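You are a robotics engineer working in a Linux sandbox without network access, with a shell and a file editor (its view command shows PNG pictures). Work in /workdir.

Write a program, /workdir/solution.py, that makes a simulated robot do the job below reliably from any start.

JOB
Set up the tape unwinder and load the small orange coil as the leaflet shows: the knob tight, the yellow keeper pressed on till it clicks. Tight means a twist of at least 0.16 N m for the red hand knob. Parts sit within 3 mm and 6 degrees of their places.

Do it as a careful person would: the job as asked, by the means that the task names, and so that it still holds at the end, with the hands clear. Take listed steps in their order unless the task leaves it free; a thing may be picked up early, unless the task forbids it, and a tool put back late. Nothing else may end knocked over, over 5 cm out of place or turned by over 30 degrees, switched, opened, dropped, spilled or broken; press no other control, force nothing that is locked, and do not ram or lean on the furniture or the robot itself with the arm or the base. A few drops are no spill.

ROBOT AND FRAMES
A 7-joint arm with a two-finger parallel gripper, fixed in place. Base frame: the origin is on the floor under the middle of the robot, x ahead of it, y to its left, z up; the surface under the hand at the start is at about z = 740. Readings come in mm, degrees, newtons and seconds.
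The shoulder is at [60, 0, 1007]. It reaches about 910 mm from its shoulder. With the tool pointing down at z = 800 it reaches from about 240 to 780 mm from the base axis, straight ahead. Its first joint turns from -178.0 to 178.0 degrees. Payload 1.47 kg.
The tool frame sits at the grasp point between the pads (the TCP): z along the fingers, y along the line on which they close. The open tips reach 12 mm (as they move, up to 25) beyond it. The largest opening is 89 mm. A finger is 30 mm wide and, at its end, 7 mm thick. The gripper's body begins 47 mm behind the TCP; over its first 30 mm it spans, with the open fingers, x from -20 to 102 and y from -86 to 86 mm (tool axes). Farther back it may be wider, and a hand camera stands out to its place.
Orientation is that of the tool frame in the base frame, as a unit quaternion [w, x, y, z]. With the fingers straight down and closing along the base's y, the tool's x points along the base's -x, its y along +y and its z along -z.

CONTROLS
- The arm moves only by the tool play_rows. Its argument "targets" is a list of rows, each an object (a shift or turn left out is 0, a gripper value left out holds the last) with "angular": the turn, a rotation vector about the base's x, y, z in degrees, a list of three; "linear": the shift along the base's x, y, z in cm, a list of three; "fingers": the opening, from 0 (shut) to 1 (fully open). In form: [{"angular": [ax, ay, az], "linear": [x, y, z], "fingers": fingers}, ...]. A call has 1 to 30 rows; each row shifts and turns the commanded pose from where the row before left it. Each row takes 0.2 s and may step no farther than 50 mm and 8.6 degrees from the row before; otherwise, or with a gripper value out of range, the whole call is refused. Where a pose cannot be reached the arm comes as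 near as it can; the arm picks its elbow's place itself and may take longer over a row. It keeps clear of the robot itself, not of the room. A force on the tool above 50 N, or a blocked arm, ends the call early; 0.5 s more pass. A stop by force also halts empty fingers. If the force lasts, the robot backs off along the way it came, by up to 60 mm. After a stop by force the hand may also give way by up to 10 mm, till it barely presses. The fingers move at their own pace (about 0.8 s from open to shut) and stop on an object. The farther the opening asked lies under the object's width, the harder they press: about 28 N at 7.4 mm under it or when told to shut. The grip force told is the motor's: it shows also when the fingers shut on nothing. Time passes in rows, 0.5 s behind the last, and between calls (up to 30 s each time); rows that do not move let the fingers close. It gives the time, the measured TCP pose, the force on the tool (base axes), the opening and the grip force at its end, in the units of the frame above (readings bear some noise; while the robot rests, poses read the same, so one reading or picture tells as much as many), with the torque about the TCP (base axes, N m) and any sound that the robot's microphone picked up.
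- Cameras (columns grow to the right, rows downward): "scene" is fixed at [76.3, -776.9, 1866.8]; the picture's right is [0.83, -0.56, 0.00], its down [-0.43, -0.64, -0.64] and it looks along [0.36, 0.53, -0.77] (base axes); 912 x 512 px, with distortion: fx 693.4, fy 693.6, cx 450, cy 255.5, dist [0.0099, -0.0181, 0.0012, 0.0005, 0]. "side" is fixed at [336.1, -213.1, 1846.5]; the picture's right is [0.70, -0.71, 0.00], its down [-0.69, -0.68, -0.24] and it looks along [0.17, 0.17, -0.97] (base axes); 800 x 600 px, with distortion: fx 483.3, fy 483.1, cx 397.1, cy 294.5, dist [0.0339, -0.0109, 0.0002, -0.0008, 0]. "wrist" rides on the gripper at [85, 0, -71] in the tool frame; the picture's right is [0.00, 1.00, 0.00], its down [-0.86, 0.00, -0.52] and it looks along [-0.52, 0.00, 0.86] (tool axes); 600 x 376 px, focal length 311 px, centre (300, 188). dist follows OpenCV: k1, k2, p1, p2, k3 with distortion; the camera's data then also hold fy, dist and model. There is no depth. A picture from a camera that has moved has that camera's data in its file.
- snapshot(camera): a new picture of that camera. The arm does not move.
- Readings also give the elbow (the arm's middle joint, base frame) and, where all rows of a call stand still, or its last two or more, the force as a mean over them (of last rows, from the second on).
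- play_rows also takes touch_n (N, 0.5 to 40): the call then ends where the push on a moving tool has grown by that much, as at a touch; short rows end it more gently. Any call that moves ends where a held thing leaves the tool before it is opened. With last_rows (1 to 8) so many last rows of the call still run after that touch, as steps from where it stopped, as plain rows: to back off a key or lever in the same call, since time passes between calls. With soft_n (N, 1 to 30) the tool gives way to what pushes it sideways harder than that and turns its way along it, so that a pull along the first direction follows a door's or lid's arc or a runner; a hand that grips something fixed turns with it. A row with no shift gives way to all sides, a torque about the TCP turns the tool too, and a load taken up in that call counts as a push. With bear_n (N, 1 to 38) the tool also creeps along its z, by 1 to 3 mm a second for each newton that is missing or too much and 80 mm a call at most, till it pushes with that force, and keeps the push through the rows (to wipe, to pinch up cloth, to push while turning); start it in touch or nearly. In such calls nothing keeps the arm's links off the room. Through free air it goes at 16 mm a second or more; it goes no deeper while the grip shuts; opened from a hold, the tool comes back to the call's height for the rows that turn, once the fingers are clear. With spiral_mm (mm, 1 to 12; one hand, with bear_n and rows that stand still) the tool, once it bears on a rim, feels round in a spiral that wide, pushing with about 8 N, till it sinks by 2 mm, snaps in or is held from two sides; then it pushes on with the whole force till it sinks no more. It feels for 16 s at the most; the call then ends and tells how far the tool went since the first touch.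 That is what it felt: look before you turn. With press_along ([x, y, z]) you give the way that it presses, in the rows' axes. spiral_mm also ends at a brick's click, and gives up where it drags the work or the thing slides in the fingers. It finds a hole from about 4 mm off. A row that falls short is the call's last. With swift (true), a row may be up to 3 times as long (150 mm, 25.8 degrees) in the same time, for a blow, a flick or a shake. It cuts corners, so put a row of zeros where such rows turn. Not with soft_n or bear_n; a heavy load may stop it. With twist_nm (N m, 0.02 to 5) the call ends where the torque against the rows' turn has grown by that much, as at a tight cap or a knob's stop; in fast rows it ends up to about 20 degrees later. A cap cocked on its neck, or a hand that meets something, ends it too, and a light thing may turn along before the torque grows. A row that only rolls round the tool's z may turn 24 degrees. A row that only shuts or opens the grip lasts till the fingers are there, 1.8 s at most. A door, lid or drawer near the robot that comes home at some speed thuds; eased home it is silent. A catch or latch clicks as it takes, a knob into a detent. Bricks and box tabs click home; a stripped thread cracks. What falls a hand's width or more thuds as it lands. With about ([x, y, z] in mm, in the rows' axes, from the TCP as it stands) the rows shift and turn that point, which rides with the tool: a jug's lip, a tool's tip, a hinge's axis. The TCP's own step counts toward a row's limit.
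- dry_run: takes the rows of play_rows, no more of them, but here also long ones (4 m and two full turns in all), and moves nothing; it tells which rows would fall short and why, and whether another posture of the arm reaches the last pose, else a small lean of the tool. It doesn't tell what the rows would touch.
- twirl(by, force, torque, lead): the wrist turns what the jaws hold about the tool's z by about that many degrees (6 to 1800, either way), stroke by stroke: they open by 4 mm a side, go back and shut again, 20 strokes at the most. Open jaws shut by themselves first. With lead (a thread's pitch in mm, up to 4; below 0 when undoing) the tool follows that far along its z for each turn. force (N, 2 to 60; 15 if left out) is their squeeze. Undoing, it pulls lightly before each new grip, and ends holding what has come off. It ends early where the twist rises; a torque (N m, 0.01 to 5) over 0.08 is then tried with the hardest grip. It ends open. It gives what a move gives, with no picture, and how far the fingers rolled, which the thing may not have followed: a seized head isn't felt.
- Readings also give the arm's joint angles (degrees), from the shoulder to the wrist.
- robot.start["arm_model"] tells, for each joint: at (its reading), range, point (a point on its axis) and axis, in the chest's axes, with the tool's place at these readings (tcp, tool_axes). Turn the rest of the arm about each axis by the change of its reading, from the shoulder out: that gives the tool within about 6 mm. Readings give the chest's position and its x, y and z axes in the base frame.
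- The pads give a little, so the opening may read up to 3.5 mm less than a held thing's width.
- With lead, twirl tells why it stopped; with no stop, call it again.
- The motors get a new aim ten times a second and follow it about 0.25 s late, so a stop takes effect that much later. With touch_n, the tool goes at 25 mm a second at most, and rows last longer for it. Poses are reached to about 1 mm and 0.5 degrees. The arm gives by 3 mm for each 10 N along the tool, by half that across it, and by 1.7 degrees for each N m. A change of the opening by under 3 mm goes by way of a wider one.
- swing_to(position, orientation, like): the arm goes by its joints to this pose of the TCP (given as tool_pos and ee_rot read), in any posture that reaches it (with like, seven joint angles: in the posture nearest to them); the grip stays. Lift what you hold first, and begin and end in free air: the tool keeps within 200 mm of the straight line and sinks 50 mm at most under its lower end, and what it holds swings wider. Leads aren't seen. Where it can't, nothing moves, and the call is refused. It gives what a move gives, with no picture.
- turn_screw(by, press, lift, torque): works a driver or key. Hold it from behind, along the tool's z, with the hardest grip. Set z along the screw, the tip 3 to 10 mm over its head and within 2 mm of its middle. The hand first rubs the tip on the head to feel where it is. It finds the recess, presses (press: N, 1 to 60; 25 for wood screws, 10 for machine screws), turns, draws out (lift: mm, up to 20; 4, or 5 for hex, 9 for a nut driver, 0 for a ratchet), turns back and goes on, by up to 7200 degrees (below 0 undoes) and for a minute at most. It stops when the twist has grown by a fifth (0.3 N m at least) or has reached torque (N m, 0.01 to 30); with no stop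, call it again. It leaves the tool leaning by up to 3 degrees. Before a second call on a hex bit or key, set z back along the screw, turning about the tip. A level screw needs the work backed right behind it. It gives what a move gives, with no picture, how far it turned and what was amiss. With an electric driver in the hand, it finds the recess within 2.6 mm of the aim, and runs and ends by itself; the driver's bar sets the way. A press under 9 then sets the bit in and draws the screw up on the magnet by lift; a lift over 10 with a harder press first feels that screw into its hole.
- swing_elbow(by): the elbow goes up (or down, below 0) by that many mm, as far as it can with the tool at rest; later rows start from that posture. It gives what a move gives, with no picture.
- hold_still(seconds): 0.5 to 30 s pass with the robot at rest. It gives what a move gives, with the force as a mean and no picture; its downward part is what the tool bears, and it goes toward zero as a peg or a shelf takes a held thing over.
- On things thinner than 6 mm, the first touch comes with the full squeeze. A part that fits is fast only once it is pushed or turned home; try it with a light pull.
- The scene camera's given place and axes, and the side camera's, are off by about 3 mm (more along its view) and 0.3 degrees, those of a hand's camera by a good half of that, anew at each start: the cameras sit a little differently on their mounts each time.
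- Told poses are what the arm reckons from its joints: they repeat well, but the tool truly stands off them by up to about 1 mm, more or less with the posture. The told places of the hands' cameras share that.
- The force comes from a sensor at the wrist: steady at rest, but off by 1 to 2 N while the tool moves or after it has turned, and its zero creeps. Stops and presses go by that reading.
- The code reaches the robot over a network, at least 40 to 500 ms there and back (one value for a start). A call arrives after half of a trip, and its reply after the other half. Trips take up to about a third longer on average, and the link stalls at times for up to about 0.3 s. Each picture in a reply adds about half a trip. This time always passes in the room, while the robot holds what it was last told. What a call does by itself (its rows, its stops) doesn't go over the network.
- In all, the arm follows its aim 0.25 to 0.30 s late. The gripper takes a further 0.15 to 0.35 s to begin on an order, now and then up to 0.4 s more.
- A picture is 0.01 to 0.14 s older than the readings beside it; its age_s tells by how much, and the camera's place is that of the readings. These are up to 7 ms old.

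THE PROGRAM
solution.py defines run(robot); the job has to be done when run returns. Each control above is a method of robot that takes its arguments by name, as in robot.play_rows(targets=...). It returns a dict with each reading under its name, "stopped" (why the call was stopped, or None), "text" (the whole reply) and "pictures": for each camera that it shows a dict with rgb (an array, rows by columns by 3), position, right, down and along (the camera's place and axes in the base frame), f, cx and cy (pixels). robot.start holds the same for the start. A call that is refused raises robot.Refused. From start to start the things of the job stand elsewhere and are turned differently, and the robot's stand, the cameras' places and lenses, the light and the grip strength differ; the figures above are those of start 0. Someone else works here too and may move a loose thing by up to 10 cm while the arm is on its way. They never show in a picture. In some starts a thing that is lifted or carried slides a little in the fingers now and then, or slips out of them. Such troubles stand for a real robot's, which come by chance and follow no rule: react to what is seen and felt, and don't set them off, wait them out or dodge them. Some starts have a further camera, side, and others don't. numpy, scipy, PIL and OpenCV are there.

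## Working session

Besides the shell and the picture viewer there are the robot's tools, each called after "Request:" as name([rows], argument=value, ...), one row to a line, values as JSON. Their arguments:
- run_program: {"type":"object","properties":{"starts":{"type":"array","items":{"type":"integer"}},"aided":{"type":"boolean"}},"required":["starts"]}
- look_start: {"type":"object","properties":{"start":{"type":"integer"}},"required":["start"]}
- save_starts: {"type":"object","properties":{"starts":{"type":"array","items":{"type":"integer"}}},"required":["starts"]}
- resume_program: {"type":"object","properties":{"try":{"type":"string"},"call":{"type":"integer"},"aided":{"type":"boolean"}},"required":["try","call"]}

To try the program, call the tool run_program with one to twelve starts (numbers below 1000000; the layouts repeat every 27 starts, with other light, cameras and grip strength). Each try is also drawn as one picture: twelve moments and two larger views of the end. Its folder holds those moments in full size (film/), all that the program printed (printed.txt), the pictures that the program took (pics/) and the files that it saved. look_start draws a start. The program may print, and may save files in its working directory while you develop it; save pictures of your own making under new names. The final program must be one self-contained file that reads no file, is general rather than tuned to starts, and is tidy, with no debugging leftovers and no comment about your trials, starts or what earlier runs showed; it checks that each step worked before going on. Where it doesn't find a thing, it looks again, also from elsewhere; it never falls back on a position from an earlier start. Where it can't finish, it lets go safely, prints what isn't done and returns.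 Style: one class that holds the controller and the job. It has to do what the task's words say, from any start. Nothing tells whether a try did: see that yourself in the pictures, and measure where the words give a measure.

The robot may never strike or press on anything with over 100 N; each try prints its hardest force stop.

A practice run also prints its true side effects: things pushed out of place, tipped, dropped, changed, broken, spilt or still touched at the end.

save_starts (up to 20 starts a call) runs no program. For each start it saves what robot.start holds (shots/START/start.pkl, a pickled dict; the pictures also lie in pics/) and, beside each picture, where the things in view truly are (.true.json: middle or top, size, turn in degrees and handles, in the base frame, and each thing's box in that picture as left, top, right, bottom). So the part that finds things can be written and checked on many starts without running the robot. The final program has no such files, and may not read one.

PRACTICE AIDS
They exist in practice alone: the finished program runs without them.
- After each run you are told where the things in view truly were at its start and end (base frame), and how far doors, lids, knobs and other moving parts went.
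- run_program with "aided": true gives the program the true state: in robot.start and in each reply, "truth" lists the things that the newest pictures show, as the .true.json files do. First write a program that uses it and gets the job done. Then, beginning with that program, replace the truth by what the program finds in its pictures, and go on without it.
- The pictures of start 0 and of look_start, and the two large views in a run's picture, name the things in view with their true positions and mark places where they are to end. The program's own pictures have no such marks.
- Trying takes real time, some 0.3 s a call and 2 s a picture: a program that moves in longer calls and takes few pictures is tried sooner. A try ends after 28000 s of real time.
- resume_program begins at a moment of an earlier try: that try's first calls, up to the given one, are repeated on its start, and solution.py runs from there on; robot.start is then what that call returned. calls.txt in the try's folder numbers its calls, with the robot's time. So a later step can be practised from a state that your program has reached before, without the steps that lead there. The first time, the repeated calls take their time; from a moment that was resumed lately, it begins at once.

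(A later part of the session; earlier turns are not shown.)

```bash
cd /workdir; cat dev/src/a_head.py dev/src/a_tail.py
```

```text
"""Sets up the tape unwinder and loads the coil, in the order of the leaflet.

Every thing is a small 3D model. Fitted to the edges in the hand camera's pictures, the models
tell where the parts lie, how they sit in the fingers and whether they are seated; the same
models give the relief that grips and paths are planned over. Units are mm, degrees and newtons.
"""
import contextlib
import itertools
import re
from collections import Counter
from functools import partial
from types import SimpleNamespace as Record

import cv2
import numpy as np
from scipy import ndimage
from scipy.spatial import ConvexHull
from scipy.spatial.transform import Rotation

TABLE = 740.0
X, Y, Z = np.eye(3)


def turn(axis, degrees):
    """The pose that turns about an axis through the origin."""
    pose = np.eye(4)
    pose[:3, :3] = cv2.Rodrigues(np.radians(degrees) * np.asarray(axis, float))[0]
    return pose


def shift(x=0.0, y=0.0, z=0.0):
    """The pose that only shifts."""
    pose = np.eye(4)
    pose[:3, 3] = x, y, z
    return pose


def twist(step):
    """The pose of a small step: three shifts, then a rotation vector in degrees."""
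    return shift(*step[:3]) @ turn(step[3:], 1.0)


def carry(pose, points):
    """Points taken along by a pose."""
    return np.asarray(points, float) @ pose[:3, :3].T + pose[:3, 3]


def about(frame, step):
    """A step that is given in a frame of its own, as seen from the base."""
    return frame @ step @ np.linalg.inv(frame)


def heading(vector):
    """The direction of a vector as seen from above."""
    return float(np.degrees(np.arctan2(vector[1], vector[0])))


def ring_of(radius, z, count, x=0.0, y=0.0):
    """Evenly spaced points on a level circle."""
    angle = np.arange(count) * 2 * np.pi / count
    return np.c_[x + radius * np.cos(angle), y + radius * np.sin(angle), np.full(count, z)]


def line(start, end):
    """A straight edge, as samples of place and direction."""
    start, end = np.array(start, float), np.array(end, float)
    length = np.linalg.norm(end - start)
    count = int(np.clip(length / 2.5, 2, 24))
    points = start + np.outer((np.arange(count) + 0.5) / count, end - start)
    return Record(edges=[np.c_[points, np.tile((end - start) / length, (count, 1))]])


def hoop(radius, z, x=0.0, y=0.0):
    """A round edge, such as the rim of a hole."""
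    count = int(np.clip(radius * 2.5, 14, 72))
    ahead = np.cross(Z, ring_of(1.0, 0.0, count))
    return Record(edges=[np.c_[ring_of(radius, z, count, x, y), ahead]])


def barrel(radius, low, high, x=0.0, y=0.0, top=None, rims=(0, 1)):
    """An upright cylinder, or a cone up to the radius top; rims tells which ends show an edge."""
    top = top or radius
    return Record(edges=[hoop((radius, top)[i], (low, high)[i], x, y).edges[0] for i in rims],
                  solids=[np.r_[ring_of(radius, low, 20, x, y), ring_of(top, high, 20, x, y)]],
                  barrels=[(x, y, low, high, radius, top)])


def winding(inner, outer, height):
    """A wound ring. Its two radii are tables by the angle, since both ends of the tape make a step."""
    circle, edges = ring_of(1.0, 0.0, 72), []
    for table, z in itertools.product((inner, outer), (0, height)):
        radii = np.interp(np.arange(72) * 5, list(table), list(table.values()), period=360)
        edges.append(np.c_[circle * radii[:, None] + z * Z, np.cross(Z, circle)])
    bounds = max(inner.values()), min(outer.values())
    corners = np.stack([ring_of(r, z, 24) for r in bounds for z in (0, height)], 1)
    return Record(edges=edges, solids=[np.r_[corners[i - 1], corners[i]] for i in range(24)])


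def prism(outline, low, high, pose=np.eye(4)):
    """A convex outline raised from one height to another."""
    foot, top = (carry(pose, [(x, y, z) for x, y in outline]) for z in (low, high))
    ends = [(rim[i - 1], rim[i]) for rim in (foot, top) for i in range(len(outline))]
    return Record(edges=[line(a, b).edges[0] for a, b in ends + list(zip(foot, top))],
                  solids=[np.r_[foot, top]])


def box(xs, ys, zs, pose=np.eye(4)):
    """A block between the given bounds."""
    return prism([(xs[0], ys[0]), (xs[1], ys[0]), (xs[1], ys[1]), (xs[0], ys[1])], *zs, pose)


def shape(*pieces):
    """Joins pieces into a model: edge samples, convex solids and their bounding planes."""
    edges, solids, barrels = ([item for piece in pieces for item in getattr(piece, name, [])]
                              for name in ("edges", "solids", "barrels"))
    corners = np.vstack(solids or edges)[:, :3]
    middle = (corners.min(0) + corners.max(0)) / 2
    return Record(edges=np.vstack(edges), solids=solids, barrels=barrels, corners=corners,
                  planes=[np.unique(ConvexHull(s).equations.round(5), axis=0) for s in solids],
                  middle=middle, radius=np.linalg.norm(corners - middle, axis=1).max())


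def cloud(model, spacing):
    """Points all over a model's surface, for testing what it would touch."""
    low, high = model.corners.min(0), model.corners.max(0)
    ticks = [np.linspace(a, b, int((b - a) / spacing) + 2) for a, b in zip(low, high)]
    grid = np.stack(np.meshgrid(*ticks, indexing="ij"), -1)
    inside = np.any([(grid @ p[:, :3].T + p[:, 3]).max(-1) < 0.01 for p in model.planes], axis=0)
    return np.r_[grid[inside & ~ndimage.binary_erosion(inside)], model.edges[:, :3], model.corners]


HOLES = ring_of(47.0, 8.0, 3)
POSTS = np.array([(12.5, -150.0, 32.0), (-12.5, -150.0, 32.0)])
LOBES = [carry(turn(Z, 60 * i + side), 19 * X)[:2] for i in range(6) for side in (24, 36)]
LABEL = [(-50, -143, 12), (-36, -143, 12), (-36, -107, 12), (-50, -107, 12)]

# Each model stands on z = 0; the base has its origin under the spindle.
SHAPES = {
    "base": shape(box((-54, 54), (-183.7, 58.7), (0, 12)), box((-29, 29), (-166, -134), (12, 32)),
                  barrel(6, 12, 81.5), barrel(4, 81.5, 97.5),
                  *(barrel(3, 32, 71.5, x, y) for x, y, _ in POSTS),
                  *(line(LABEL[i - 1], LABEL[i]) for i in range(4)),
                  *(hoop(6.7, 13, x, y) for x in (-42.5, 42.5) for y in (-172, 47))),
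    "leaflet": shape(box((0, 300), (-210, 210), (-3, 0), turn(Y, -61))),
    "strip": shape(box((-66, 66), (-16, 16), (0, 14)), *(hoop(4.4, 14, x) for x in (-45, 0, 45))),
    "bearing": shape(barrel(21, 0, 16), hoop(21, 11), hoop(21, 5.3), hoop(6.2, 16)),
    "plate": shape(barrel(100, 0, 8), barrel(16, 8, 36), hoop(6.2, 36),
                   *(hoop(4, z, x, y) for x, y, z in HOLES)),
    "hole": shape(hoop(4, 7.5)),
    "pin": shape(barrel(3.2, 0, 7, rims=[0]), barrel(7, 7, 27, rims=[0]),
                 barrel(7, 27, 33.5, top=3.9, rims=[1])),
    "coil": shape(winding({15: 55.5, 100: 53.7, 142: 53.7, 148: 55.8, 290: 55.8},
                          {137: 85.9, 143: 85.1, 285: 85.3, 310: 85.9}, 22)),
    "retainer": shape(barrel(15, 0, 18), hoop(6.2, 18),
                      *(box((10, 82), (-8, 8), (0, 4), turn(Z, a)) for a in (0, 120, 240))),
    "knob": shape(barrel(8, 0, 5.3), prism(LOBES, 5.3, 18), hoop(4, 18), hoop(4, 0)),
    "roller": shape(barrel(12, 0, 30), hoop(3.2, 30), hoop(3.2, 0)),
    "keeper": shape(box((-10.9, 10.9), (-25.9, 25.9), (0, 13.7)),
                    *(hoop(3.2, z, 0, y) for y in (-12.5, 12.5) for z in (0, 13.7))),
}

# The ways in which a thing can rest, as turns of its model.
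UPRIGHT, LYING, UPTURNED = np.eye(4), turn(Y, 90), turn(Y, 180)

# How many there are, their colour, the height at which it shows from above, the turn after which
# the model repeats (0: round) and the ways in which it may land. Big things come first.
KINDS = {
    "base": Record(count=1, colour="blue", level=12, period=360, rests=[UPRIGHT]),
    "plate": Record(count=1, colour="blue", level=8, period=120, rests=[UPRIGHT]),
    "coil": Record(count=1, colour="orange", level=22, period=0, rests=[UPRIGHT]),
    "retainer": Record(count=1, colour="black", level=4, period=120, rests=[UPRIGHT]),
    "strip": Record(count=1, colour="wood", level=14, period=180, rests=[UPRIGHT]),
    "keeper": Record(count=1, colour="yellow", level=14, period=180, rests=[UPRIGHT, LYING]),
    "knob": Record(count=1, colour="red", level=18, period=60, rests=[UPRIGHT, LYING, UPTURNED]),
    "bearing": Record(count=1, colour="steel", level=16, period=0, rests=[UPRIGHT]),
    "roller": Record(count=2, colour="white", level=27, period=0, rests=[UPRIGHT, LYING]),
    "pin": Record(count=3, colour="yellow", level=14, period=0, rests=[UPRIGHT, LYING]),
}

# Heights over the table at which a fallen part is looked for, and the slopes it is tried at.
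FLOORS = (0, 13, 24, 37, 52, 68, 86)
SLOPES = [np.eye(4)] + [turn(axis, 15) for axis in ring_of(1.0, 0.0, 6)]

# Colours against the table's: hue and its tolerance, least and greatest strength.
HUES = {"red": (0, 18, 0.35, 9), "orange": (33, 16, 0.3, 9), "wood": (42, 28, 0.09, 0.42),
        "yellow": (77, 20, 0.4, 9), "blue": (-105, 40, 0.09, 0.6)}

# The map of the table: cell size, the corner with the least x and y, and the cells along each.
CELL, MAP_CORNER, MAP_SIZE = 2.0, np.array([100.0, -900.0]), (550, 900)

# A finger, from its side view: y is the distance from the pad and z that beyond the tip.
FINGER = shape(*(prism(outline, -15.3, 15.3, np.eye(4)[[2, 0, 1, 3]]) for outline in (
    [(0, 0), (7, 0), (7, -17), (0, -17)], [(0, -17), (12.5, -17), (13, -38), (0, -38)],
    [(0, -38), (15, -38), (34, -59), (38, -85), (0, -59)])))
FINGER_POINTS = cloud(FINGER, 4.5)

# The rest of the hand in the tool frame: palm, body, wrist, and the camera with its bracket.
HAND_POINTS = np.vstack([cloud(shape(piece), spacing) for piece, spacing in (
    (box((-20, 20), (-45, 45), (-80, -45)), 6), (barrel(40, -150, -77), 14),
    (barrel(46, -290, -150), 18), (box((20, 104), (-24, 24), (-110, -45)), 8))])


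def grip(width, floor, low, high, x=0.0, angles=range(0, 180, 15), cost=0.0):
    """Ways to pinch an upright part: the pads, width apart, meet it at x between two heights.

    The fingertips stay floor above the part's foot. Angles give the line of closing.
    """
    return [Record(width=width, floor=floor, ends=np.array([(x, 0, low), (x, 0, high)]),
                   across=turn(Z, angle)[:3, 0], cost=cost) for angle in angles]


def endwise(length, floor, radius):
    """The way to pinch a lying part by its two ends."""
    ends = np.array([(0, -radius, length / 2), (0, radius, length / 2)])
    return [Record(width=length, floor=floor, ends=ends, across=Z, cost=60)]


def around(grips, angles):
    """The same ways to pinch, repeated around a part's axis."""
    return [Record(**{**vars(g), "ends": carry(turn(Z, a), g.ends),
                      "across": carry(turn(Z, a), g.across)}) for g in grips for a in angles]


GRIPS = {
    "bearing": grip(42, 7, 0, 16),
    "plate": grip(32, 14, 8, 36),
    "pin": grip(14, 12.5, 7, 27) + grip(14, 4, 7, 27, cost=60)
           + around(grip(14, 12.5, 7, 27, x=10, angles=[90], cost=90), range(0, 360, 20)),
    "coil": around(grip(32.5, 3, 0, 22, x=70.2, angles=[0]), range(0, 360, 15)),
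    "retainer": grip(30, 6, 4, 18) + around(grip(16, 0.8, 0, 4, 60, [90], 80), (0, 120, 240)),
    "knob": grip(37, 5, 5, 18, angles=range(0, 180, 30))
            + around(grip(37, 1.2, 5, 18, x=4, angles=[90], cost=60), range(0, 360, 60)),
    "roller": grip(24, 10, 0, 30) + around(grip(24, 10, 0, 30, x=8, angles=[90], cost=90), range(0, 360, 20)),
    "keeper": grip(22, 3, 0, 14, angles=[0]) + grip(52, 3, 0, 14, angles=[90], cost=25)
              + grip(54, 3, 0, 14, angles=[76, 104], cost=70)
              + around(grip(52, 2, 0, 14, x=10, angles=[90], cost=90), (0, 180)),
}
LYING_GRIPS = {
    "pin": grip(14, 1.2, 7, 27, angles=[90]) + endwise(33.5, 1.2, 3),
    "knob": grip(37, 3, 5, 18, angles=[90]),
    "roller": grip(24, 3, 0, 30, angles=[90]) + endwise(30, 3, 12),
    "keeper": grip(52, 3, 0, 14, angles=[90]) + endwise(14, 3, 12),
}
TILTS = (0, 10, -10, 20, -20, 30, -30, 38, 45, 51, 56)

# Room around the hand, and what it costs to make do with less than that.
MARGINS = ((7.0, 15), (4.0, 40), (2.2, 80), (1.0, np.inf))

# The steps of the leaflet: what each part goes on and where, how far above its seat it starts to
# enter, how far short of it the part is let go, and how far off it may be seen and count as there.
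STEPS = {
    "bearing": Record(on="base", places=[(0, 0, 12)], entry=86, short=16, play=3),
    "plate": Record(on="base", places=[(0, 0, 28)], entry=70, short=0, play=3),
    "pin": Record(on="plate", places=HOLES - (0, 0, 7.5), entry=8, short=0, play=3),
    "coil": Record(on="base", places=[(0, 0, 36)], entry=27, short=0, play=7),
    "retainer": Record(on="plate", places=[(0, 0, 36)], entry=34, short=0, play=3),
    "knob": Record(on="base", places=[(0, 0, 88)], entry=10, short=2, play=6),
    "roller": Record(on="base", places=POSTS, entry=40, short=0, play=3),
    "keeper": Record(on="base", places=[(0, -150, 63)], entry=9, short=0, play=3),
}
FINISH = {"pin": "plate", "coil": "coil", "retainer": "retainer", "knob": "knob"}  # set right after each
YAWS = {"coil": -50.0, "keeper": 90.0}  # how the leaflet shows these models turned
TIGHT = 0.24  # N m
HOVER = 75.0  # how far over a grip the hand stops to look
RELEASE = 8.0  # how much the fingers open to let go
TRIES = 8  # how often the same trouble may come before the job is given up
MOVES = 90  # how many moves the whole job may take
SURE = 0.35  # the least score of a fit that is believed
SURVEY = [carry(turn(Z, bearing), (radius, 0, TABLE)) for radius, bearing in (
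    (450, 0), (450, 45), (740, 50), (740, 17), (740, -17), (740, -50), (450, -45))]

JOINT_LIMITS = np.array([(-170, -110, -170, 33, -110, -75, -140), (170, 110, 170, 170, 110, 150, 140)])
FOLDED = np.array([0, -5, 0, 105, 0, 75, 0])

# Ways across the table, the best first: their height and how far the arm folds up between the ends.
ROUTES = sorted(itertools.product(range(70, 330, 25), (0, 0.25, 0.5, 1)), key=lambda r: r[0] + 240 * r[1])
DOWN = turn(X, 180)
MOUNT_SPREAD = np.array([2.0, 2.0, 3.0, 0.3, 0.3, 0.3])
```

```bash
cd /workdir; cat dev/src/f_handle.py
```

```text
    # ---------------------------------------------------------------- keeping track of things

    def overlook(self, points, distance=450, tilt=31):
        """Takes pictures from above some points."""
        views = []
        for point in points:
            self.travel(self.viewpoint(point, distance, tilt), 89)
            views.append(self.look())
        return views

    def surround(self, point, distance):
        """Takes three pictures of a place, side by side."""
        radius = np.linalg.norm(point[:2])
        point = point * np.r_[[np.clip(radius, 380, 860) / radius] * 2, 1]
        side = 0.4 * distance * np.cross(Z, point) / np.linalg.norm(point[:2])
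        tilt = np.clip(20 + 0.13 * (radius - 620), 20, 52)
        return self.overlook([point - side, point, point + side], distance, tilt)

    def recognise(self, views, kinds=KINDS):
        """Finds in some views the things whose place is not known."""
        for kind in kinds:
            missing = [t for t in self.things if t.kind == kind and t.state == "lost"]
            for thing, fit in zip(missing, self.detect(kind, views, self.others()) if missing else []):
                thing.pose, thing.state = fit.pose, "loose"
                self.read_bands(thing, views)

    def read_bands(self, thing, views):
        """Turns the coil's model so that its x axis runs through the two pale bands."""
        if thing.kind != "coil":
            return
        angles = np.arange(90) * np.pi / 45
        points, wave = carry(thing.pose, ring_of(71, 22, 90)), 0j
        for view in views:
            seen = self.in_sight(view, points, [])
            if seen.sum() > 45:
                column, row = np.rint(self.project(view, points[seen])[0]).astype(int).T
                red = view.colour[row, column, 0]
                wave += (np.maximum(np.median(red) - red - 0.05, 0) * np.exp(2j * angles[seen])).sum()
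        pose = thing.pose @ turn(Z, np.degrees(np.angle(wave)) / 2)
        thing.pose = self.settle("coil", pose, views, 2, self.others(thing), spin=True).pose

    def find_unwinder(self):
        """Looks over the whole table for the unwinder's base, the table's edges and the leaflet."""
        first = self.viewpoint(SURVEY[0], 450, 31)
        quaternion = np.roll(Rotation.from_matrix(first[:3, :3]).as_quat(), 1)
        with contextlib.suppress(RuntimeError):
            self.command("swing_to", position=first[:3, 3].tolist(), orientation=quaternion.tolist(),
                         like=self.posture(first).joints.tolist())
        self.views = self.overlook(SURVEY)
        self.learn_table(self.views)
        self.recognise(self.views, ["base"])
        if self.base.state == "lost":
            self.views += self.overlook(SURVEY[::-1], 400, 20)
            self.recognise(self.views, ["base"])
        if self.base.state == "lost":
            raise RuntimeError("its base is not to be seen")
        self.find_table()
        self.find_leaflet()

    def survey(self):
        """Measures the unwinder from close by, sets the camera right on it, and finds the parts."""
        if not self.table.any():
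            self.find_unwinder()
        middle, close = carry(self.base.pose, (0, -65, 25)), []
        for roll, tilt, distance in ((-100, 0, 290), (0, 31, 250), (0, 0, 250), (100, 0, 290)):
            self.travel(self.viewpoint(middle, distance, tilt, roll), 89)
            close.append(self.look())
        self.calibrate(close)
        self.base.state = "fixed"
        self.recognise(self.views)

    def find_table(self):
        """Maps the table's top: the outline of the bare patches around the unwinder."""
        bare = (self.from_above(self.views, "table", 0) > 0.5).astype(np.uint8)
        labels, _ = ndimage.label(cv2.morphologyEx(bare, cv2.MORPH_OPEN, np.ones((9, 9))))
        column, row = self.cells(carry(self.base.pose, ring_of(220, 0, 60, y=-60))).T
        around = labels[row.clip(0, MAP_SIZE[1] - 1), column.clip(0, MAP_SIZE[0] - 1)]
        cells = np.argwhere(np.isin(labels, around) & (labels > 0))[:, ::-1]
        if not len(cells):
            raise RuntimeError("the table is not to be seen")
        cv2.fillConvexPoly(self.table, cv2.convexHull(cells.astype(np.int32)), 1)

    def find_leaflet(self):
        """Finds the leaflet's board by the edge on which it stands, so that the hand keeps off it."""
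        printed = self.from_above(self.views, "print", 0)
        offsets, matches = CELL * np.dstack(np.mgrid[-130:131, -130:131][::-1]), []
        for yaw in range(-30, 31, 3):
            ahead, along = np.moveaxis(offsets @ turn(Z, yaw)[:2, :2], 2, 0)
            inside = (np.abs(ahead - 17) < 35) & (np.abs(along) < 215)
            around = (np.abs(ahead + 10) < 32) & (np.abs(along) < 240) & ~inside
            match = cv2.filter2D(printed, -1, inside / inside.sum() - 0.5 * around / around.sum())
            matches.append((*cv2.minMaxLoc(match)[1::2], yaw))
        _, cell, yaw = max(matches)
        pose = shift(*MAP_CORNER + CELL * np.array(cell), TABLE + 1.5) @ turn(Z, yaw)
        for spread in ((12, 35, 0, 0, 0, 3), (5, 12, 0, 0, 0, 1)):
            pose = self.fit("leaflet", pose, self.views, spread).pose
        self.things.append(Record(kind="leaflet", state="fixed", pose=pose))

    def sightings(self, thing):
        """Yields close measurements of what may be a lost thing: near its last place, then anywhere."""
        model, rounds = SHAPES[thing.kind], [(self.overlook, SURVEY), (self.overlook, SURVEY, 400, 18)]
        hints = []
        if thing.pose is not None:
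            rounds.insert(0, (self.surround, np.r_[thing.pose[:2, 3], TABLE], 350))
            hints.append(Record(pose=thing.pose, match=0.3))
        for look_around, *where in rounds:
            for hint in self.locate(thing.kind, look_around(*where), self.others(), hints)[:3]:
                if hint.rank > 0.45:
                    views = self.surround(carry(hint.pose, model.middle), 210 + model.radius)
                    best = self.locate(thing.kind, views, self.others(), [hint])[0]
                    yield Record(pose=best.pose, rank=best.rank, views=views)

    def search(self, thing):
        """Finds a lost thing, however and on whatever it has come to rest."""
        best = Record(pose=None, rank=0.5)
        for sighting in self.sightings(thing):
            best = max(best, sighting, key=lambda one: one.rank)
            if best.rank > 0.62:
                break
        if best.pose is None:
            raise RuntimeError(f"the {thing.kind} is not to be found")
        thing.pose, thing.state = best.pose, "loose"
        self.read_bands(thing, best.views)

    def spot(self, thing, view, slack=8):
        """Measures a resting thing closely; tells whether it is still there."""
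        fit = self.settle(thing.kind, thing.pose, [view], slack, self.others(thing),
                          spin=self.lean(thing.pose) > 45)
        if fit.score < SURE:
            return False
        thing.pose = fit.pose
        return True

    # ---------------------------------------------------------------- taking and putting

    def grasp(self, thing, targets):
        """Gets hold of a thing so that it can go to one of the targets; tells whether there is a way."""
        for _ in range(4):
            plan = self.choose(thing, targets)
            if plan is None:
                return False
            hover = shift(z=HOVER) @ thing.pose @ np.linalg.inv(plan.hold)
            self.travel(hover, plan.opening)
            if thing.state == "loose" and not self.spot(thing, self.look()):
                thing.state = "lost"
                raise RuntimeError(f"the {thing.kind} is not where it was")
            goal = thing.pose @ np.linalg.inv(plan.hold)
            move, spin = self.difference(hover, shift(z=HOVER) @ goal)
            if np.linalg.norm(move) < 3 and np.linalg.norm(spin) < 8:
                break
        else:
            raise RuntimeError(f"the {thing.kind} does not keep its place")
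        up = self.bed(thing.kind, thing.pose)[:3, 2]
        self.follow([shift(*42 * up) @ goal], pace=20)
        self.follow([shift(*6 * up) @ goal], touch_n=5)
        if self.tool[2, 3] < goal[2, 3] + 9:
            self.follow([goal], touch_n=5)
        if self.tool[2, 3] > goal[2, 3] + 3:
            thing.state = "lost"
            raise RuntimeError(f"the fingers met something over the {thing.kind}")
        self.set_fingers(0)
        if abs(self.reading["width"] - plan.width + 0.5) > 3.5 or not self.spot(thing, self.look(), 4):
            thing.state = "lost"
            self.set_fingers(plan.opening)
            raise RuntimeError(f"the fingers did not get hold of the {thing.kind}")
        self.held = Record(thing=thing, pose=np.linalg.inv(self.tool) @ thing.pose, width=plan.width,
                           planned=plan.placing, origin=Record(pose=thing.pose, entry=0))
        thing.state, self.clicked = "held", False
        return True

    def take(self, thing, targets):
        """Picks a thing up so that it can go to one of the targets; tells whether there is a way."""
        if not self.grasp(thing, targets):
            return False
        lift = 30 + STEPS[thing.kind].entry * (thing.seat is not None)
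        thing.seat, thing.finished = None, False
        self.follow([shift(z=lift) @ self.tool], pace=10)
        return True

    def check_hold(self, view):
        """Sees whether the held part has slid or tipped in the fingers, and allows for it."""
        kind, others = self.held.thing.kind, self.others()
        pose = view.tool @ self.held.pose
        pads = carry(view.tool, (0, 0, self.tip(self.held.width) - 8))
        pivot = shift(*pads) @ turn(Z, heading(view.tool[:3, 1]) - 90)
        sag = 5 if kind == "coil" else 0.5
        best = self.fit(kind, pose, [view], (0.1, 0.1, 0.1, 0, 0, 0), others, pivot)
        for spread, doubt in (((0.7, 0.3, 9, sag, 10, 0.5), 0.08), ((3, 0.3, 5, sag, 5, 2), 0.12),
                              ((8, 0.5, 9, sag, 20, 4), 0.2)):
            fit = self.fit(kind, best.pose if doubt < 0.2 else pose, [view], spread, others, pivot)
            if fit.score > max(best.score + doubt, SURE):
                best = fit
        self.held.pose = np.linalg.inv(view.tool) @ best.pose

    def bring(self, targets, fallback):
        """Carries the held part over the best of some targets, or else a fallback; gives that one."""
        target = self.best_placing(self.held.pose, self.held.width, targets, self.others()) or fallback
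        self.travel(shift(z=target.entry + 14) @ target.pose @ np.linalg.inv(self.held.pose))
        return target

    def put(self, target):
        """Lowers the held part onto its target and lets go of it."""
        thing = self.held.thing
        self.check_hold(self.look())
        goal = target.pose @ np.linalg.inv(self.held.pose)
        self.follow([shift(z=target.entry + 12) @ goal])
        self.follow([shift(z=target.entry + 4) @ goal], pace=5, touch_n=4)
        if target.entry:
            self.insert(goal, max(3.5, target.entry / 3))
        else:
            self.follow([shift(z=-5) @ goal], touch_n=3)
        if thing.kind == "keeper" and target.entry:
            self.press_home()
        self.let_go()

    def insert(self, goal, near):
        """Lowers the held part till it is near its seat or on it, feeling its way past any rim."""
        def gap():
            return ((self.tool - goal) @ self.held.pose)[:3, 3]

        for radius in (3, 4, 5, 0):
            for push in (3, 6):
                self.follow([shift(z=-1.5) @ goal], touch_n=push)
                if gap()[2] < 3.5:
                    return
            if gap()[2] < near:
                return
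            if not radius:
                break
            rim = gap()[2]
            self.command("play_rows", targets=[{}] * 3, bear_n=5, spiral_mm=radius, press_along=[0, 0, -1])
            if gap()[2] < 3.5:
                return
            if gap()[2] < rim - 2:
                goal = shift(*gap()[:2]) @ goal
                self.follow([shift(z=gap()[2] + 0.5) @ goal])
            else:
                self.follow([shift(z=4) @ self.tool, shift(z=rim + 4) @ goal])
        self.distrust(self.held.thing.kind)
        raise RuntimeError(f"the {self.held.thing.kind} does not go into its place")

    def let_go(self, opening=None):
        """Opens the fingers, by a little unless told how far, and draws the hand straight up."""
        if self.held:
            opening = opening or self.held.width + RELEASE
            self.held.thing.pose, self.held.thing.state = self.tool @ self.held.pose, "loose"
            self.held = None
        self.set_fingers(opening)
        self.follow([shift(z=30) @ self.tool], pace=10)
        self.follow([shift(z=HOVER - 30) @ self.tool], pace=25)

    def move_aside(self, thing):
        """Moves a thing to free table, as upright as it can; tells whether there is a way to."""
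        for rest in (UPRIGHT, LYING, UPTURNED):
            spots = self.free_spots(thing, rest)
            if rest[2, 2] > thing.pose[2, 2] - 0.5 and spots and self.take(thing, spots):
                self.set_down(spots, self.held.planned)
                return True
        return False

    def set_down(self, spots, fallback):
        """Puts the held thing down on one of some free spots, or else on a fallback."""
        thing = self.held.thing
        thing.seat = None
        target = self.bring(spots, fallback)
        self.put(target)
        thing.pose = shift(*(thing.pose - target.pose)[:2, 3]) @ target.pose
        if not self.spot(thing, self.look()):
            thing.state = "lost"
```

```bash
cd /workdir; cat dev/src/g_job.py; cat dev/x_slip2.py dev/x_slip3.py dev/hooks.py dev/brief.sh
```

```text
    # ---------------------------------------------------------------- the job

    def part(self, kind):
        """The one thing of a kind."""
        return next(thing for thing in self.things if thing.kind == kind)

    def loose_parts(self, *apart):
        """The parts that lie about at known places, apart from the given ones."""
        return [t for t in self.others(*apart) if t.kind in STEPS and t.seat is None]

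    def seats(self, kind):
        """The free places of a kind of part on the unwinder, with each turn it may have there."""
        step = STEPS[kind]
        origin = self.part(step.on).pose
        taken = [t.pose[:2, 3] for t in self.things if t.kind == kind and t.state == "placed"]
        targets = []
        for place in step.places:
            pose = origin @ shift(*place)
            if all(np.linalg.norm(pose[:2, 3] - other) > 10 for other in taken):
                for yaw in range(0, 360, KINDS[kind].period or 15):
                    turned = pose @ turn(Z, yaw + YAWS.get(kind, 0))
                    targets.append(Record(pose=shift(z=step.short) @ turned, seat=turned, lean=22,
                                          entry=step.entry - step.short,
                                          cost=70 * (kind == "coil" and yaw % 180 > 0)))
        return targets

    def claim(self, thing, pose, seat):
        """Takes a part as placed if its measured pose is on a seat; tells whether it is."""
        near = np.linalg.norm((pose - seat)[:3, 3]) < STEPS[thing.kind].play and pose[2, 2] > 0.995
        if near and (self.clicked or thing.kind != "keeper"):
            thing.pose = shift(*seat[:3, 3]) @ turn(Z, heading(pose[:3, 0]))
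            thing.state, thing.seat = "placed", seat
        return thing.state == "placed"

    def seated(self, thing, view):
        """Tells whether a picture shows a part on its seat, and notes how it sits there."""
        if thing.kind in ("plate", "pin"):
            self.read_plate(view)
        kind, seat, others = thing.kind, thing.seat, self.others(thing)
        slack, period = 5 if kind == "coil" else 1, KINDS[kind].period
        fits = [self.fit(kind, seat @ turn(Z, yaw), [view], (slack, slack, 5, 0, 0, 12 * (period > 0)), others)
                for yaw in (range(0, period, 20) if kind in ("retainer", "knob") else (0,))]
        fit = max(fits, key=lambda fit: fit.score)
        if fit.score < SURE or not self.claim(thing, fit.pose, seat):
            return False
        if kind == "coil":
            self.spot(thing, view, 4)
        return True

    def read_plate(self, view):
        """Measures how far the plate has turned on its bearing, by its holes or the pins in them."""
        plate, best, angle = self.part("plate"), 0.0, 0.0
        others = [thing for thing in self.others(plate) if thing.kind != "pin"]
        for guess in sorted(range(-60, 60, 4), key=abs):
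            turns, score = [], -0.1 * (abs(guess) > 4)
            for place in STEPS["pin"].places:
                pose = plate.seat @ turn(Z, guess) @ shift(*place)
                fit = max((self.fit(mark, pose, [view], (2, 2, 0, 0, 0, 0), others) for mark in ("hole", "pin")),
                          key=lambda fit: fit.score)
                if fit.score > SURE:
                    seen = heading(carry(np.linalg.inv(plate.seat), fit.pose[:3, 3]))
                    turns.append((seen - heading(place) + 180) % 360 - 180)
                    score += fit.score
            if score > best:
                best, angle = score, np.mean(turns)
        self.turn_plate(angle)
        plate.finished &= abs(angle) < 2.5

    def turn_plate(self, angle):
        """Notes that the plate has turned on its bearing, with all that it carries."""
        step = about(self.base.pose, turn(Z, angle))
        for thing in self.things:
            if thing.kind in ("plate", "pin", "coil", "retainer") and thing.seat is not None:
                thing.pose, thing.seat = step @ thing.pose, step @ thing.seat

    def confirm(self, thing):
        """Makes sure that a part is on its seat: from where the hand is, else from two more sides."""
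        for roll in (None, 50, -50):
            if roll:
                self.travel(self.viewpoint(thing.seat[:3, 3], 230, 10, roll), 89)
            elif np.linalg.norm((self.tool - thing.seat)[:2, 3]) > 100:
                continue
            if self.seated(thing, self.look()):
                return
        thing.state, thing.seat = "lost", None
        raise RuntimeError(f"the {thing.kind} is not seen in its place")

    def square_up(self, thing):
        """Centres the coil, or turns the plate or the retainer till it points as the leaflet shows."""
        for _ in range(3):
            origin = self.part(STEPS[thing.kind].on).pose
            off = (heading(thing.pose[:3, 0]) - heading(origin[:3, 0]) + 60) % 120 - 60
            off *= thing.kind != "coil"
            seat = shift(*(origin - thing.pose)[:2, 3]) @ thing.pose @ turn(Z, -off)
            if abs(off) < 2.5 and np.linalg.norm((seat - thing.pose)[:2, 3]) < 1.5:
                break
            if not self.grasp(thing, [Record(pose=seat, cost=0, lean=25)]):
                break
            self.follow([shift(z=0.5) @ seat @ np.linalg.inv(self.held.pose)])
            self.let_go()
            if thing.kind == "plate":
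                self.turn_plate(-off)
            thing.pose = thing.seat = seat
            self.confirm(thing)

    def in_plates_way(self):
        """A loose part that the plate would hit or shut in, or None."""
        plate = self.part("plate")
        above = Record(kind="plate", pose=self.seats("plate")[0].seat)
        for thing in self.loose_parts(plate):
            corners = carry(thing.pose, SHAPES[thing.kind].corners)
            gap = np.linalg.norm(corners[:, :2] - above.pose[:2, 3], axis=1).min() - 100
            if gap < 100:
                others = self.others(thing, plate)
                now, later = (self.choose(thing, [], those) for those in (others, others + [above]))
                if gap < 6 or (now and (not later or later.cost > now.cost + 35)):
                    return thing
        return None

    def shift_about(self, thing):
        """Moves a part to free table, or else one that hems it in or lies over it."""
        if self.move_aside(thing):
            return
        near = sorted(self.loose_parts(thing), key=lambda t: np.linalg.norm((t.pose - thing.pose)[:2, 3]))
        for other in near[:4]:
            if self.choose(thing, self.free_spots(thing), self.others(thing, other)) and self.move_aside(other):
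                return
        stack = [t for kind in STEPS for t in self.things if t.kind == kind and t.seat is not None]
        uncovered = (self.held_up(thing) and stack and stack[-1].kind in ("pin", "coil", "retainer")
                     and self.move_aside(stack[-1]))
        thing.state = "lost"
        if not uncovered:
            raise RuntimeError(f"there is no way to get hold of the {thing.kind}")

    def install(self, kind):
        """Brings a part of a kind to its seat, or at least one move nearer to it."""
        def effort(part):
            if part.seat is not None or part.state == "lost":
                return -1
            return getattr(self.choose(part, []), "cost", np.inf)

        thing = min((t for t in self.things if t.kind == kind and t.state != "placed"), key=effort)
        if thing.seat is not None:
            self.confirm(thing)
        elif thing.state == "lost":
            self.retrieve(thing)
        elif kind == "plate" and (obstacle := self.in_plates_way()):
            self.shift_about(obstacle)
        elif self.take(thing, self.seats(kind)):
            target = self.bring(self.seats(kind), self.held.planned)
            thing.seat = target.seat
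            self.put(target)
            self.confirm(thing)
        else:
            self.shift_about(thing)

    def retrieve(self, thing):
        """Finds a lost part. If it fell onto the unwinder, what it may have hit is checked again."""
        self.search(thing)
        placed = any(self.claim(thing, thing.pose, target.seat) for target in self.seats(thing.kind))
        if not placed and self.held_up(thing):
            self.distrust(thing.kind)

    def distrust(self, kind):
        """Has the parts checked again that a part of a kind goes on, or stands beside."""
        before = [None, *STEPS][list(STEPS).index(kind)]
        for thing in self.things:
            if thing.kind in (before, kind) and thing.kind != "knob" and thing.state == "placed":
                thing.state, thing.finished = "loose", False

    def held_up(self, thing):
        """Tells whether a thing lies on the unwinder or leans on it, rather than on the table."""
        corners = carry(thing.pose, SHAPES[thing.kind].corners)
        near = np.linalg.norm(corners[:, :2] - self.base.pose[:2, 3], axis=1).min() < 100
        return near and (corners[:, 2].min() > TABLE + 3 or self.bed(thing.kind, thing.pose)[2, 2] < 0.995)

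    def recover(self):
        """Gets the hand up and empty after a step has failed."""
        with contextlib.suppress(RuntimeError):
            self.command("hold_still", seconds=1.0)
            self.follow([shift(z=HOVER) @ self.tool], pace=15)
            if self.held:
                self.set_down(self.free_spots(self.held.thing), self.held.origin)
        if self.held:
            thing = self.held.thing
            with contextlib.suppress(RuntimeError):
                self.follow([shift(z=TABLE - self.tool[2, 3]) @ self.tool], touch_n=3)
                self.let_go(self.held.width + RELEASE)
            thing.state = "lost"

    def tighten(self, knob):
        """Screws the knob down till it is tight."""
        grasp = shift(*knob.seat[:3, 3] + 30 * Z) @ turn(Z, heading(self.tool[:3, 0])) @ DOWN
        self.travel(shift(z=40) @ grasp, 52)
        self.follow([shift(z=12) @ grasp], pace=10)
        self.follow([grasp], touch_n=5)
        for _ in range(5):
            stopped = self.command("twirl", by=900, force=15, torque=TIGHT, lead=1.25)
            if stopped:
                break
        self.let_go(55)
        view, seat = self.look(), self.base.pose @ shift(z=83)
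        fit = max((self.fit("knob", seat @ turn(Z, yaw), [view], (1, 1, 5, 0, 0, 12), self.others(knob))
                   for yaw in (0, 15, 30, 45)), key=lambda fit: fit.score)
        if fit.score < SURE or fit.pose[2, 3] > seat[2, 3] + 4 or "torque" not in (stopped or ""):
            knob.state = "loose"
            raise RuntimeError("the knob did not come tight")
        knob.pose = shift(*(seat - fit.pose)[:3, 3]) @ fit.pose

    def press_home(self):
        """Presses the held keeper down till it clicks.

        It looks the same either way up but takes only one way, so without a click it counts as
        upside down from then on, and gets turned over.
        """
        for force in (10, 20, 30):
            self.command("play_rows", targets=[{}] * 5, bear_n=force, press_along=[0, 0, -1])
            if self.clicked:
                return
        over = about(shift(*SHAPES["keeper"].middle), UPTURNED)
        self.held.pose, self.held.origin.pose = self.held.pose @ over, self.held.origin.pose @ over
        self.distrust("keeper")
        raise RuntimeError("the keeper does not click")

    def to_do(self):
        """What is left of the job, in the leaflet's order: the name and the action of each step."""
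        steps = [] if self.base.state == "fixed" else [("find the unwinder", self.survey)]
        steps += [(f"find the {thing.kind} again", partial(self.retrieve, thing)) for thing in self.things
                  if thing.state == "lost" and thing.pose is not None and thing.seat is None]
        steps += [(f"take the fallen {thing.kind} off the unwinder", partial(self.shift_about, thing))
                  for thing in self.loose_parts() if self.held_up(thing)]
        for kind in STEPS:
            steps += [(f"place the {kind}", partial(self.install, kind))
                      for thing in self.things if thing.kind == kind and thing.state != "placed"]
            if kind in FINISH and not self.part(FINISH[kind]).finished:
                verb, thing = "tighten" if kind == "knob" else "line up", self.part(FINISH[kind])
                steps.append((f"{verb} the {thing.kind}", partial(self.finish, thing)))
        return steps

    def finish(self, thing):
        """Sets a placed part right."""
        if thing.kind == "knob":
            self.tighten(thing)
        else:
            self.square_up(thing)
        thing.finished = True

    def run(self):
        """Does the whole job, and says what is left undone if it cannot."""
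        steps, troubles = self.to_do(), Counter()
        for _ in range(MOVES):
            if not steps or TRIES in troubles.values():
                break
            name, action = steps[0]
            try:
                action()
            except RuntimeError as error:
                print(f"Could not {name}: {error}.")
                troubles[str(error)] += 1
                self.recover()
            steps = self.to_do()
        with contextlib.suppress(RuntimeError):
            self.follow([shift(z=60) @ self.tool], pace=20)
        print(f"Not done: {', '.join(name for name, _ in steps)}." if steps else "The job is done.")


def run(robot):
    """Sets up the tape unwinder."""
    Unwinder(robot).run()

class Slip(Dev):
    armed=False
    def bring(s,targets,fb):
        k=s.held.thing.kind; s.count=getattr(s,'count',Counter())
        s.armed=s.rng.random()<((1 if k in ("knob","keeper") else 0.25) if s.count[k]<1 else 0.05); s.count[k]+=s.armed
        return super().bring(targets,fb)
    def follow(s,poses,pace=45.0,opening=None,**g):
        if not(s.armed and s.held and len(poses)>4): return super().follow(poses,pace,opening,**g)
        s.armed=False; k=int(s.rng.integers(1,len(poses))); rows=[];last=s.tool; mark=0
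        for i,pose in enumerate(poses[:k+4]):
            move,spin=s.difference(last,pose); c=int(max(np.linalg.norm(move)/45,np.linalg.norm(spin)/8))+1
            rows+=[{"linear":(move/c/10).tolist(),"angular":(spin/c).tolist()} for _ in range(c)]; last=pose
            if i==k: mark=len(rows)-1
        s.log('DROP',s.held.thing.kind,'row',k,len(poses))
        rows[mark]['fingers']=min(1,(s.held.width+14)/89); rows+=[{}]*3
        cut=max(0,len(rows)-30)
        if cut: s.command('play_rows',targets=rows[:cut])
        s.command('play_rows',targets=rows[cut:]); s.set_fingers(0)
def run(robot):
    d=Slip(robot); d.rng=np.random.default_rng(int(robot.start['pictures']['wrist']['rgb'].sum()))
    try: d.run()
    except Exception: print(traceback.format_exc()[-900:])
    d.log('END'); print('clock',d.reading['clock'],'pictures',d.n)

class Slip(Dev):
    """drops within the first 30..220 mm of the carry, as the real slips do"""
    armed=False
    def bring(s,targets,fb):
        k=s.held.thing.kind; s.count=getattr(s,'count',Counter())
        s.armed=s.rng.random()<(0.45 if s.count[k]<1 else 0.15); s.count[k]+=s.armed
        return super().bring(targets,fb)
    def follow(s,poses,pace=45.0,opening=None,**g):
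        if not(s.armed and s.held and len(poses)>4): return super().follow(poses,pace,opening,**g)
        s.armed=False; rows=[];last=s.tool; far=s.rng.uniform(20,190); gone=0; mark=None
        for i,pose in enumerate(poses):
            move,spin=s.difference(last,pose); c=int(max(np.linalg.norm(move)/45,np.linalg.norm(spin)/8))+1
            for _ in range(c):
                rows.append({"linear":(move/c/10).tolist(),"angular":(spin/c).tolist()}); gone+=np.linalg.norm(move)/c
                if mark is None and gone>far: mark=len(rows)-1
            last=pose
        mark=max(0,(mark if mark is not None else len(rows)-1)-2); rows=rows[:mark+6]
        s.log('DROP',s.held.thing.kind,'after',round(far))
        rows[mark]['fingers']=min(1,(s.held.width+14)/89); rows+=[{}]*3
        cut=max(0,len(rows)-30)
        if cut: s.command('play_rows',targets=rows[:cut])
        s.command('play_rows',targets=rows[cut:]); s.set_fingers(0)
def run(robot):
    d=Slip(robot); d.rng=np.random.default_rng(int(robot.start['pictures']['wrist']['rgb'].sum()))
    try: d.run()
    except Exception: print(traceback.format_exc()[-900:])
    d.log('END'); print('clock',d.reading['clock'],'pictures',d.n)


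# ---- development hooks
import pickle, sys, time, traceback, builtins
def print(*a,**k):
    if not (a and str(a[0]).startswith('Could not')): builtins.print(*a,**k)
np.set_printoptions(precision=1, suppress=True, linewidth=200)
NAMES={'thrust bearing':'bearing','coil plate':'plate','centring pin':'pin','small orange tape coil':'coil','three-armed coil retainer':'retainer','red hand knob':'knob','white guide roller':'roller','yellow roller keeper':'keeper'}
def desc(p): return f"({p[0,3]:.1f},{p[1,3]:.1f},{p[2,3]:.1f}) y{heading(p[:3,0]):.0f} t{Unwinder.lean(p):.1f}"
class Dev(Unwinder):
    n=0; calls=0; logf=None; last_truth=[]
    def log(s,*a):
        if s.logf is None: s.logf=open('log.txt','w')
        print(f"[{s.calls} {s.reading['clock']:.0f}s]",*a,file=s.logf,flush=True)
    def state(s):
        return dict(things=[dict(vars(t)) for t in s.things],mount=s.mount,tint=s.table_tint,held=None if not s.held else (s.held.thing.kind,s.held.pose,s.held.width),start={k:v for k,v in s.robot.start.items()} if s.n==0 else None)
    def look(s):
        s.calls+=1; Unwinder.command(s,'hold_still',seconds=0.5)
        r=dict(s.robot.snapshot(camera='wrist')); s.calls+=1
        r['state']={k:v for k,v in s.reading.items() if k!='pictures'}; r['extra']=s.state()
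        pickle.dump(r,open(f'v{s.n:02d}.pkl','wb')); s.last_truth=r.get('truth',[]); s.n+=1
        s.log('look',s.n-1,desc(s.tool))
        return s.digest(r['pictures']['wrist'])
    def truth_near(s,kind,pose):
        c=carry(pose,SHAPES[kind].middle); o=[t for t in s.last_truth if NAMES.get(t['name'])==kind]
        if not o: return ''
        t=min(o,key=lambda t:np.linalg.norm(t['centre']-c)); return f"est-true {c-t['centre']} tilt {t['tilt']}"
    def command(s,control,**k):
        s.calls+=1
        try: return super().command(control,**k)
        finally:
            r=s.reading; ex=[x for x in r['text'].split('\n') if x.split(':')[0] not in ('clock','tool_pos','ee_rot','wrist_force','torque','width','grip_force','joint angles','elbow','chest position','chest axes',"joints allow a turn about the tool's z of",'mean force')]
            s.log('   ',control if control!='play_rows' else len(k['targets']),{a:b for a,b in k.items() if a in('touch_n','bear_n','spiral_mm','by')} or '',desc(s.tool),'w',r['width'],'F',np.array(r['wrist_force']),'J',np.array(r['joint angles']).round(0).astype(int),' '.join(ex)[:260])
    def fit(s,kind,pose,views,spread,*a,**k):
        r=super().fit(kind,pose,views,spread,*a,**k)
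        if len(views)==1 and not getattr(s,'quiet',0): s.log('  fit',kind,spread,desc(r.pose),'d',r.pose[:3,3]-pose[:3,3],f'score {r.score:.2f} shown {r.shown:.2f}',s.truth_near(kind,r.pose),np.round(s.mount,2).tolist() if k.get('calibrate') else '')
        return r
    def detect(s,kind,views,others):
        s.quiet=1; r=super().detect(kind,views,others); s.quiet=0
        s.log('detect',kind,'; '.join(f'{desc(f.pose)} {f.score:.2f}/{f.rank:.2f}' for f in r)); return r
    def take(s,thing,targets):
        s.log('TAKE',thing.kind,desc(thing.pose),'seat' if targets[0].entry else 'aside'); r=super().take(thing,targets); s.log('took',r); return r
    def bring(s,targets,fb):
        s.log('PUT',s.held.thing.kind); r=super().bring(targets,fb); s.log('put at',desc(r.pose),'FALLBACK' if r is fb else round(r.cost)); return r
    def calibrate(s,views):
        s.quiet=2; super().calibrate(views); s.quiet=0; s.log('calibrated',desc(s.base.pose),np.round(s.mount,2).tolist(),round(super().fit('base',s.base.pose,views,(.1,.1,0,0,0,0)).score,2))
    def square_up(s,t):
        s.log("SQUARE",t.kind,desc(t.pose)); super().square_up(t)
    def locate(s,kind,views,others,hints=()):
        s.quiet=1; r=super().locate(kind,views,others,hints); s.quiet=0
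        s.log('LOCATE',kind,'; '.join(f'{desc(f.pose)} {f.rank:.2f}' for f in r[:3]),s.truth_near(kind,r[0].pose) if r else ''); return r
    def recover(s):
        s.log('TROUBLE',sys.exc_info()[1]); super().recover()
def run(robot):
    d=Dev(robot)
    try: d.run()
    except Exception: print(traceback.format_exc()[-900:])
    d.log('END'); print('clock',d.reading['clock'],'pictures',d.n)
#!/bin/sh
# brief.sh RUNPREFIX : troubles and ends
for d in /workdir/runs/$1*; do echo "== $(basename $d): $(tail -1 $d/log.txt | cut -c1-40) spirals $(grep -c spiral_mm $d/log.txt)"; grep "TROUBLE\|aside" $d/log.txt | cut -c1-150; grep -v "^Trouble\|^clock" $d/printed.txt | tail -4 | cut -c1-200; done
```

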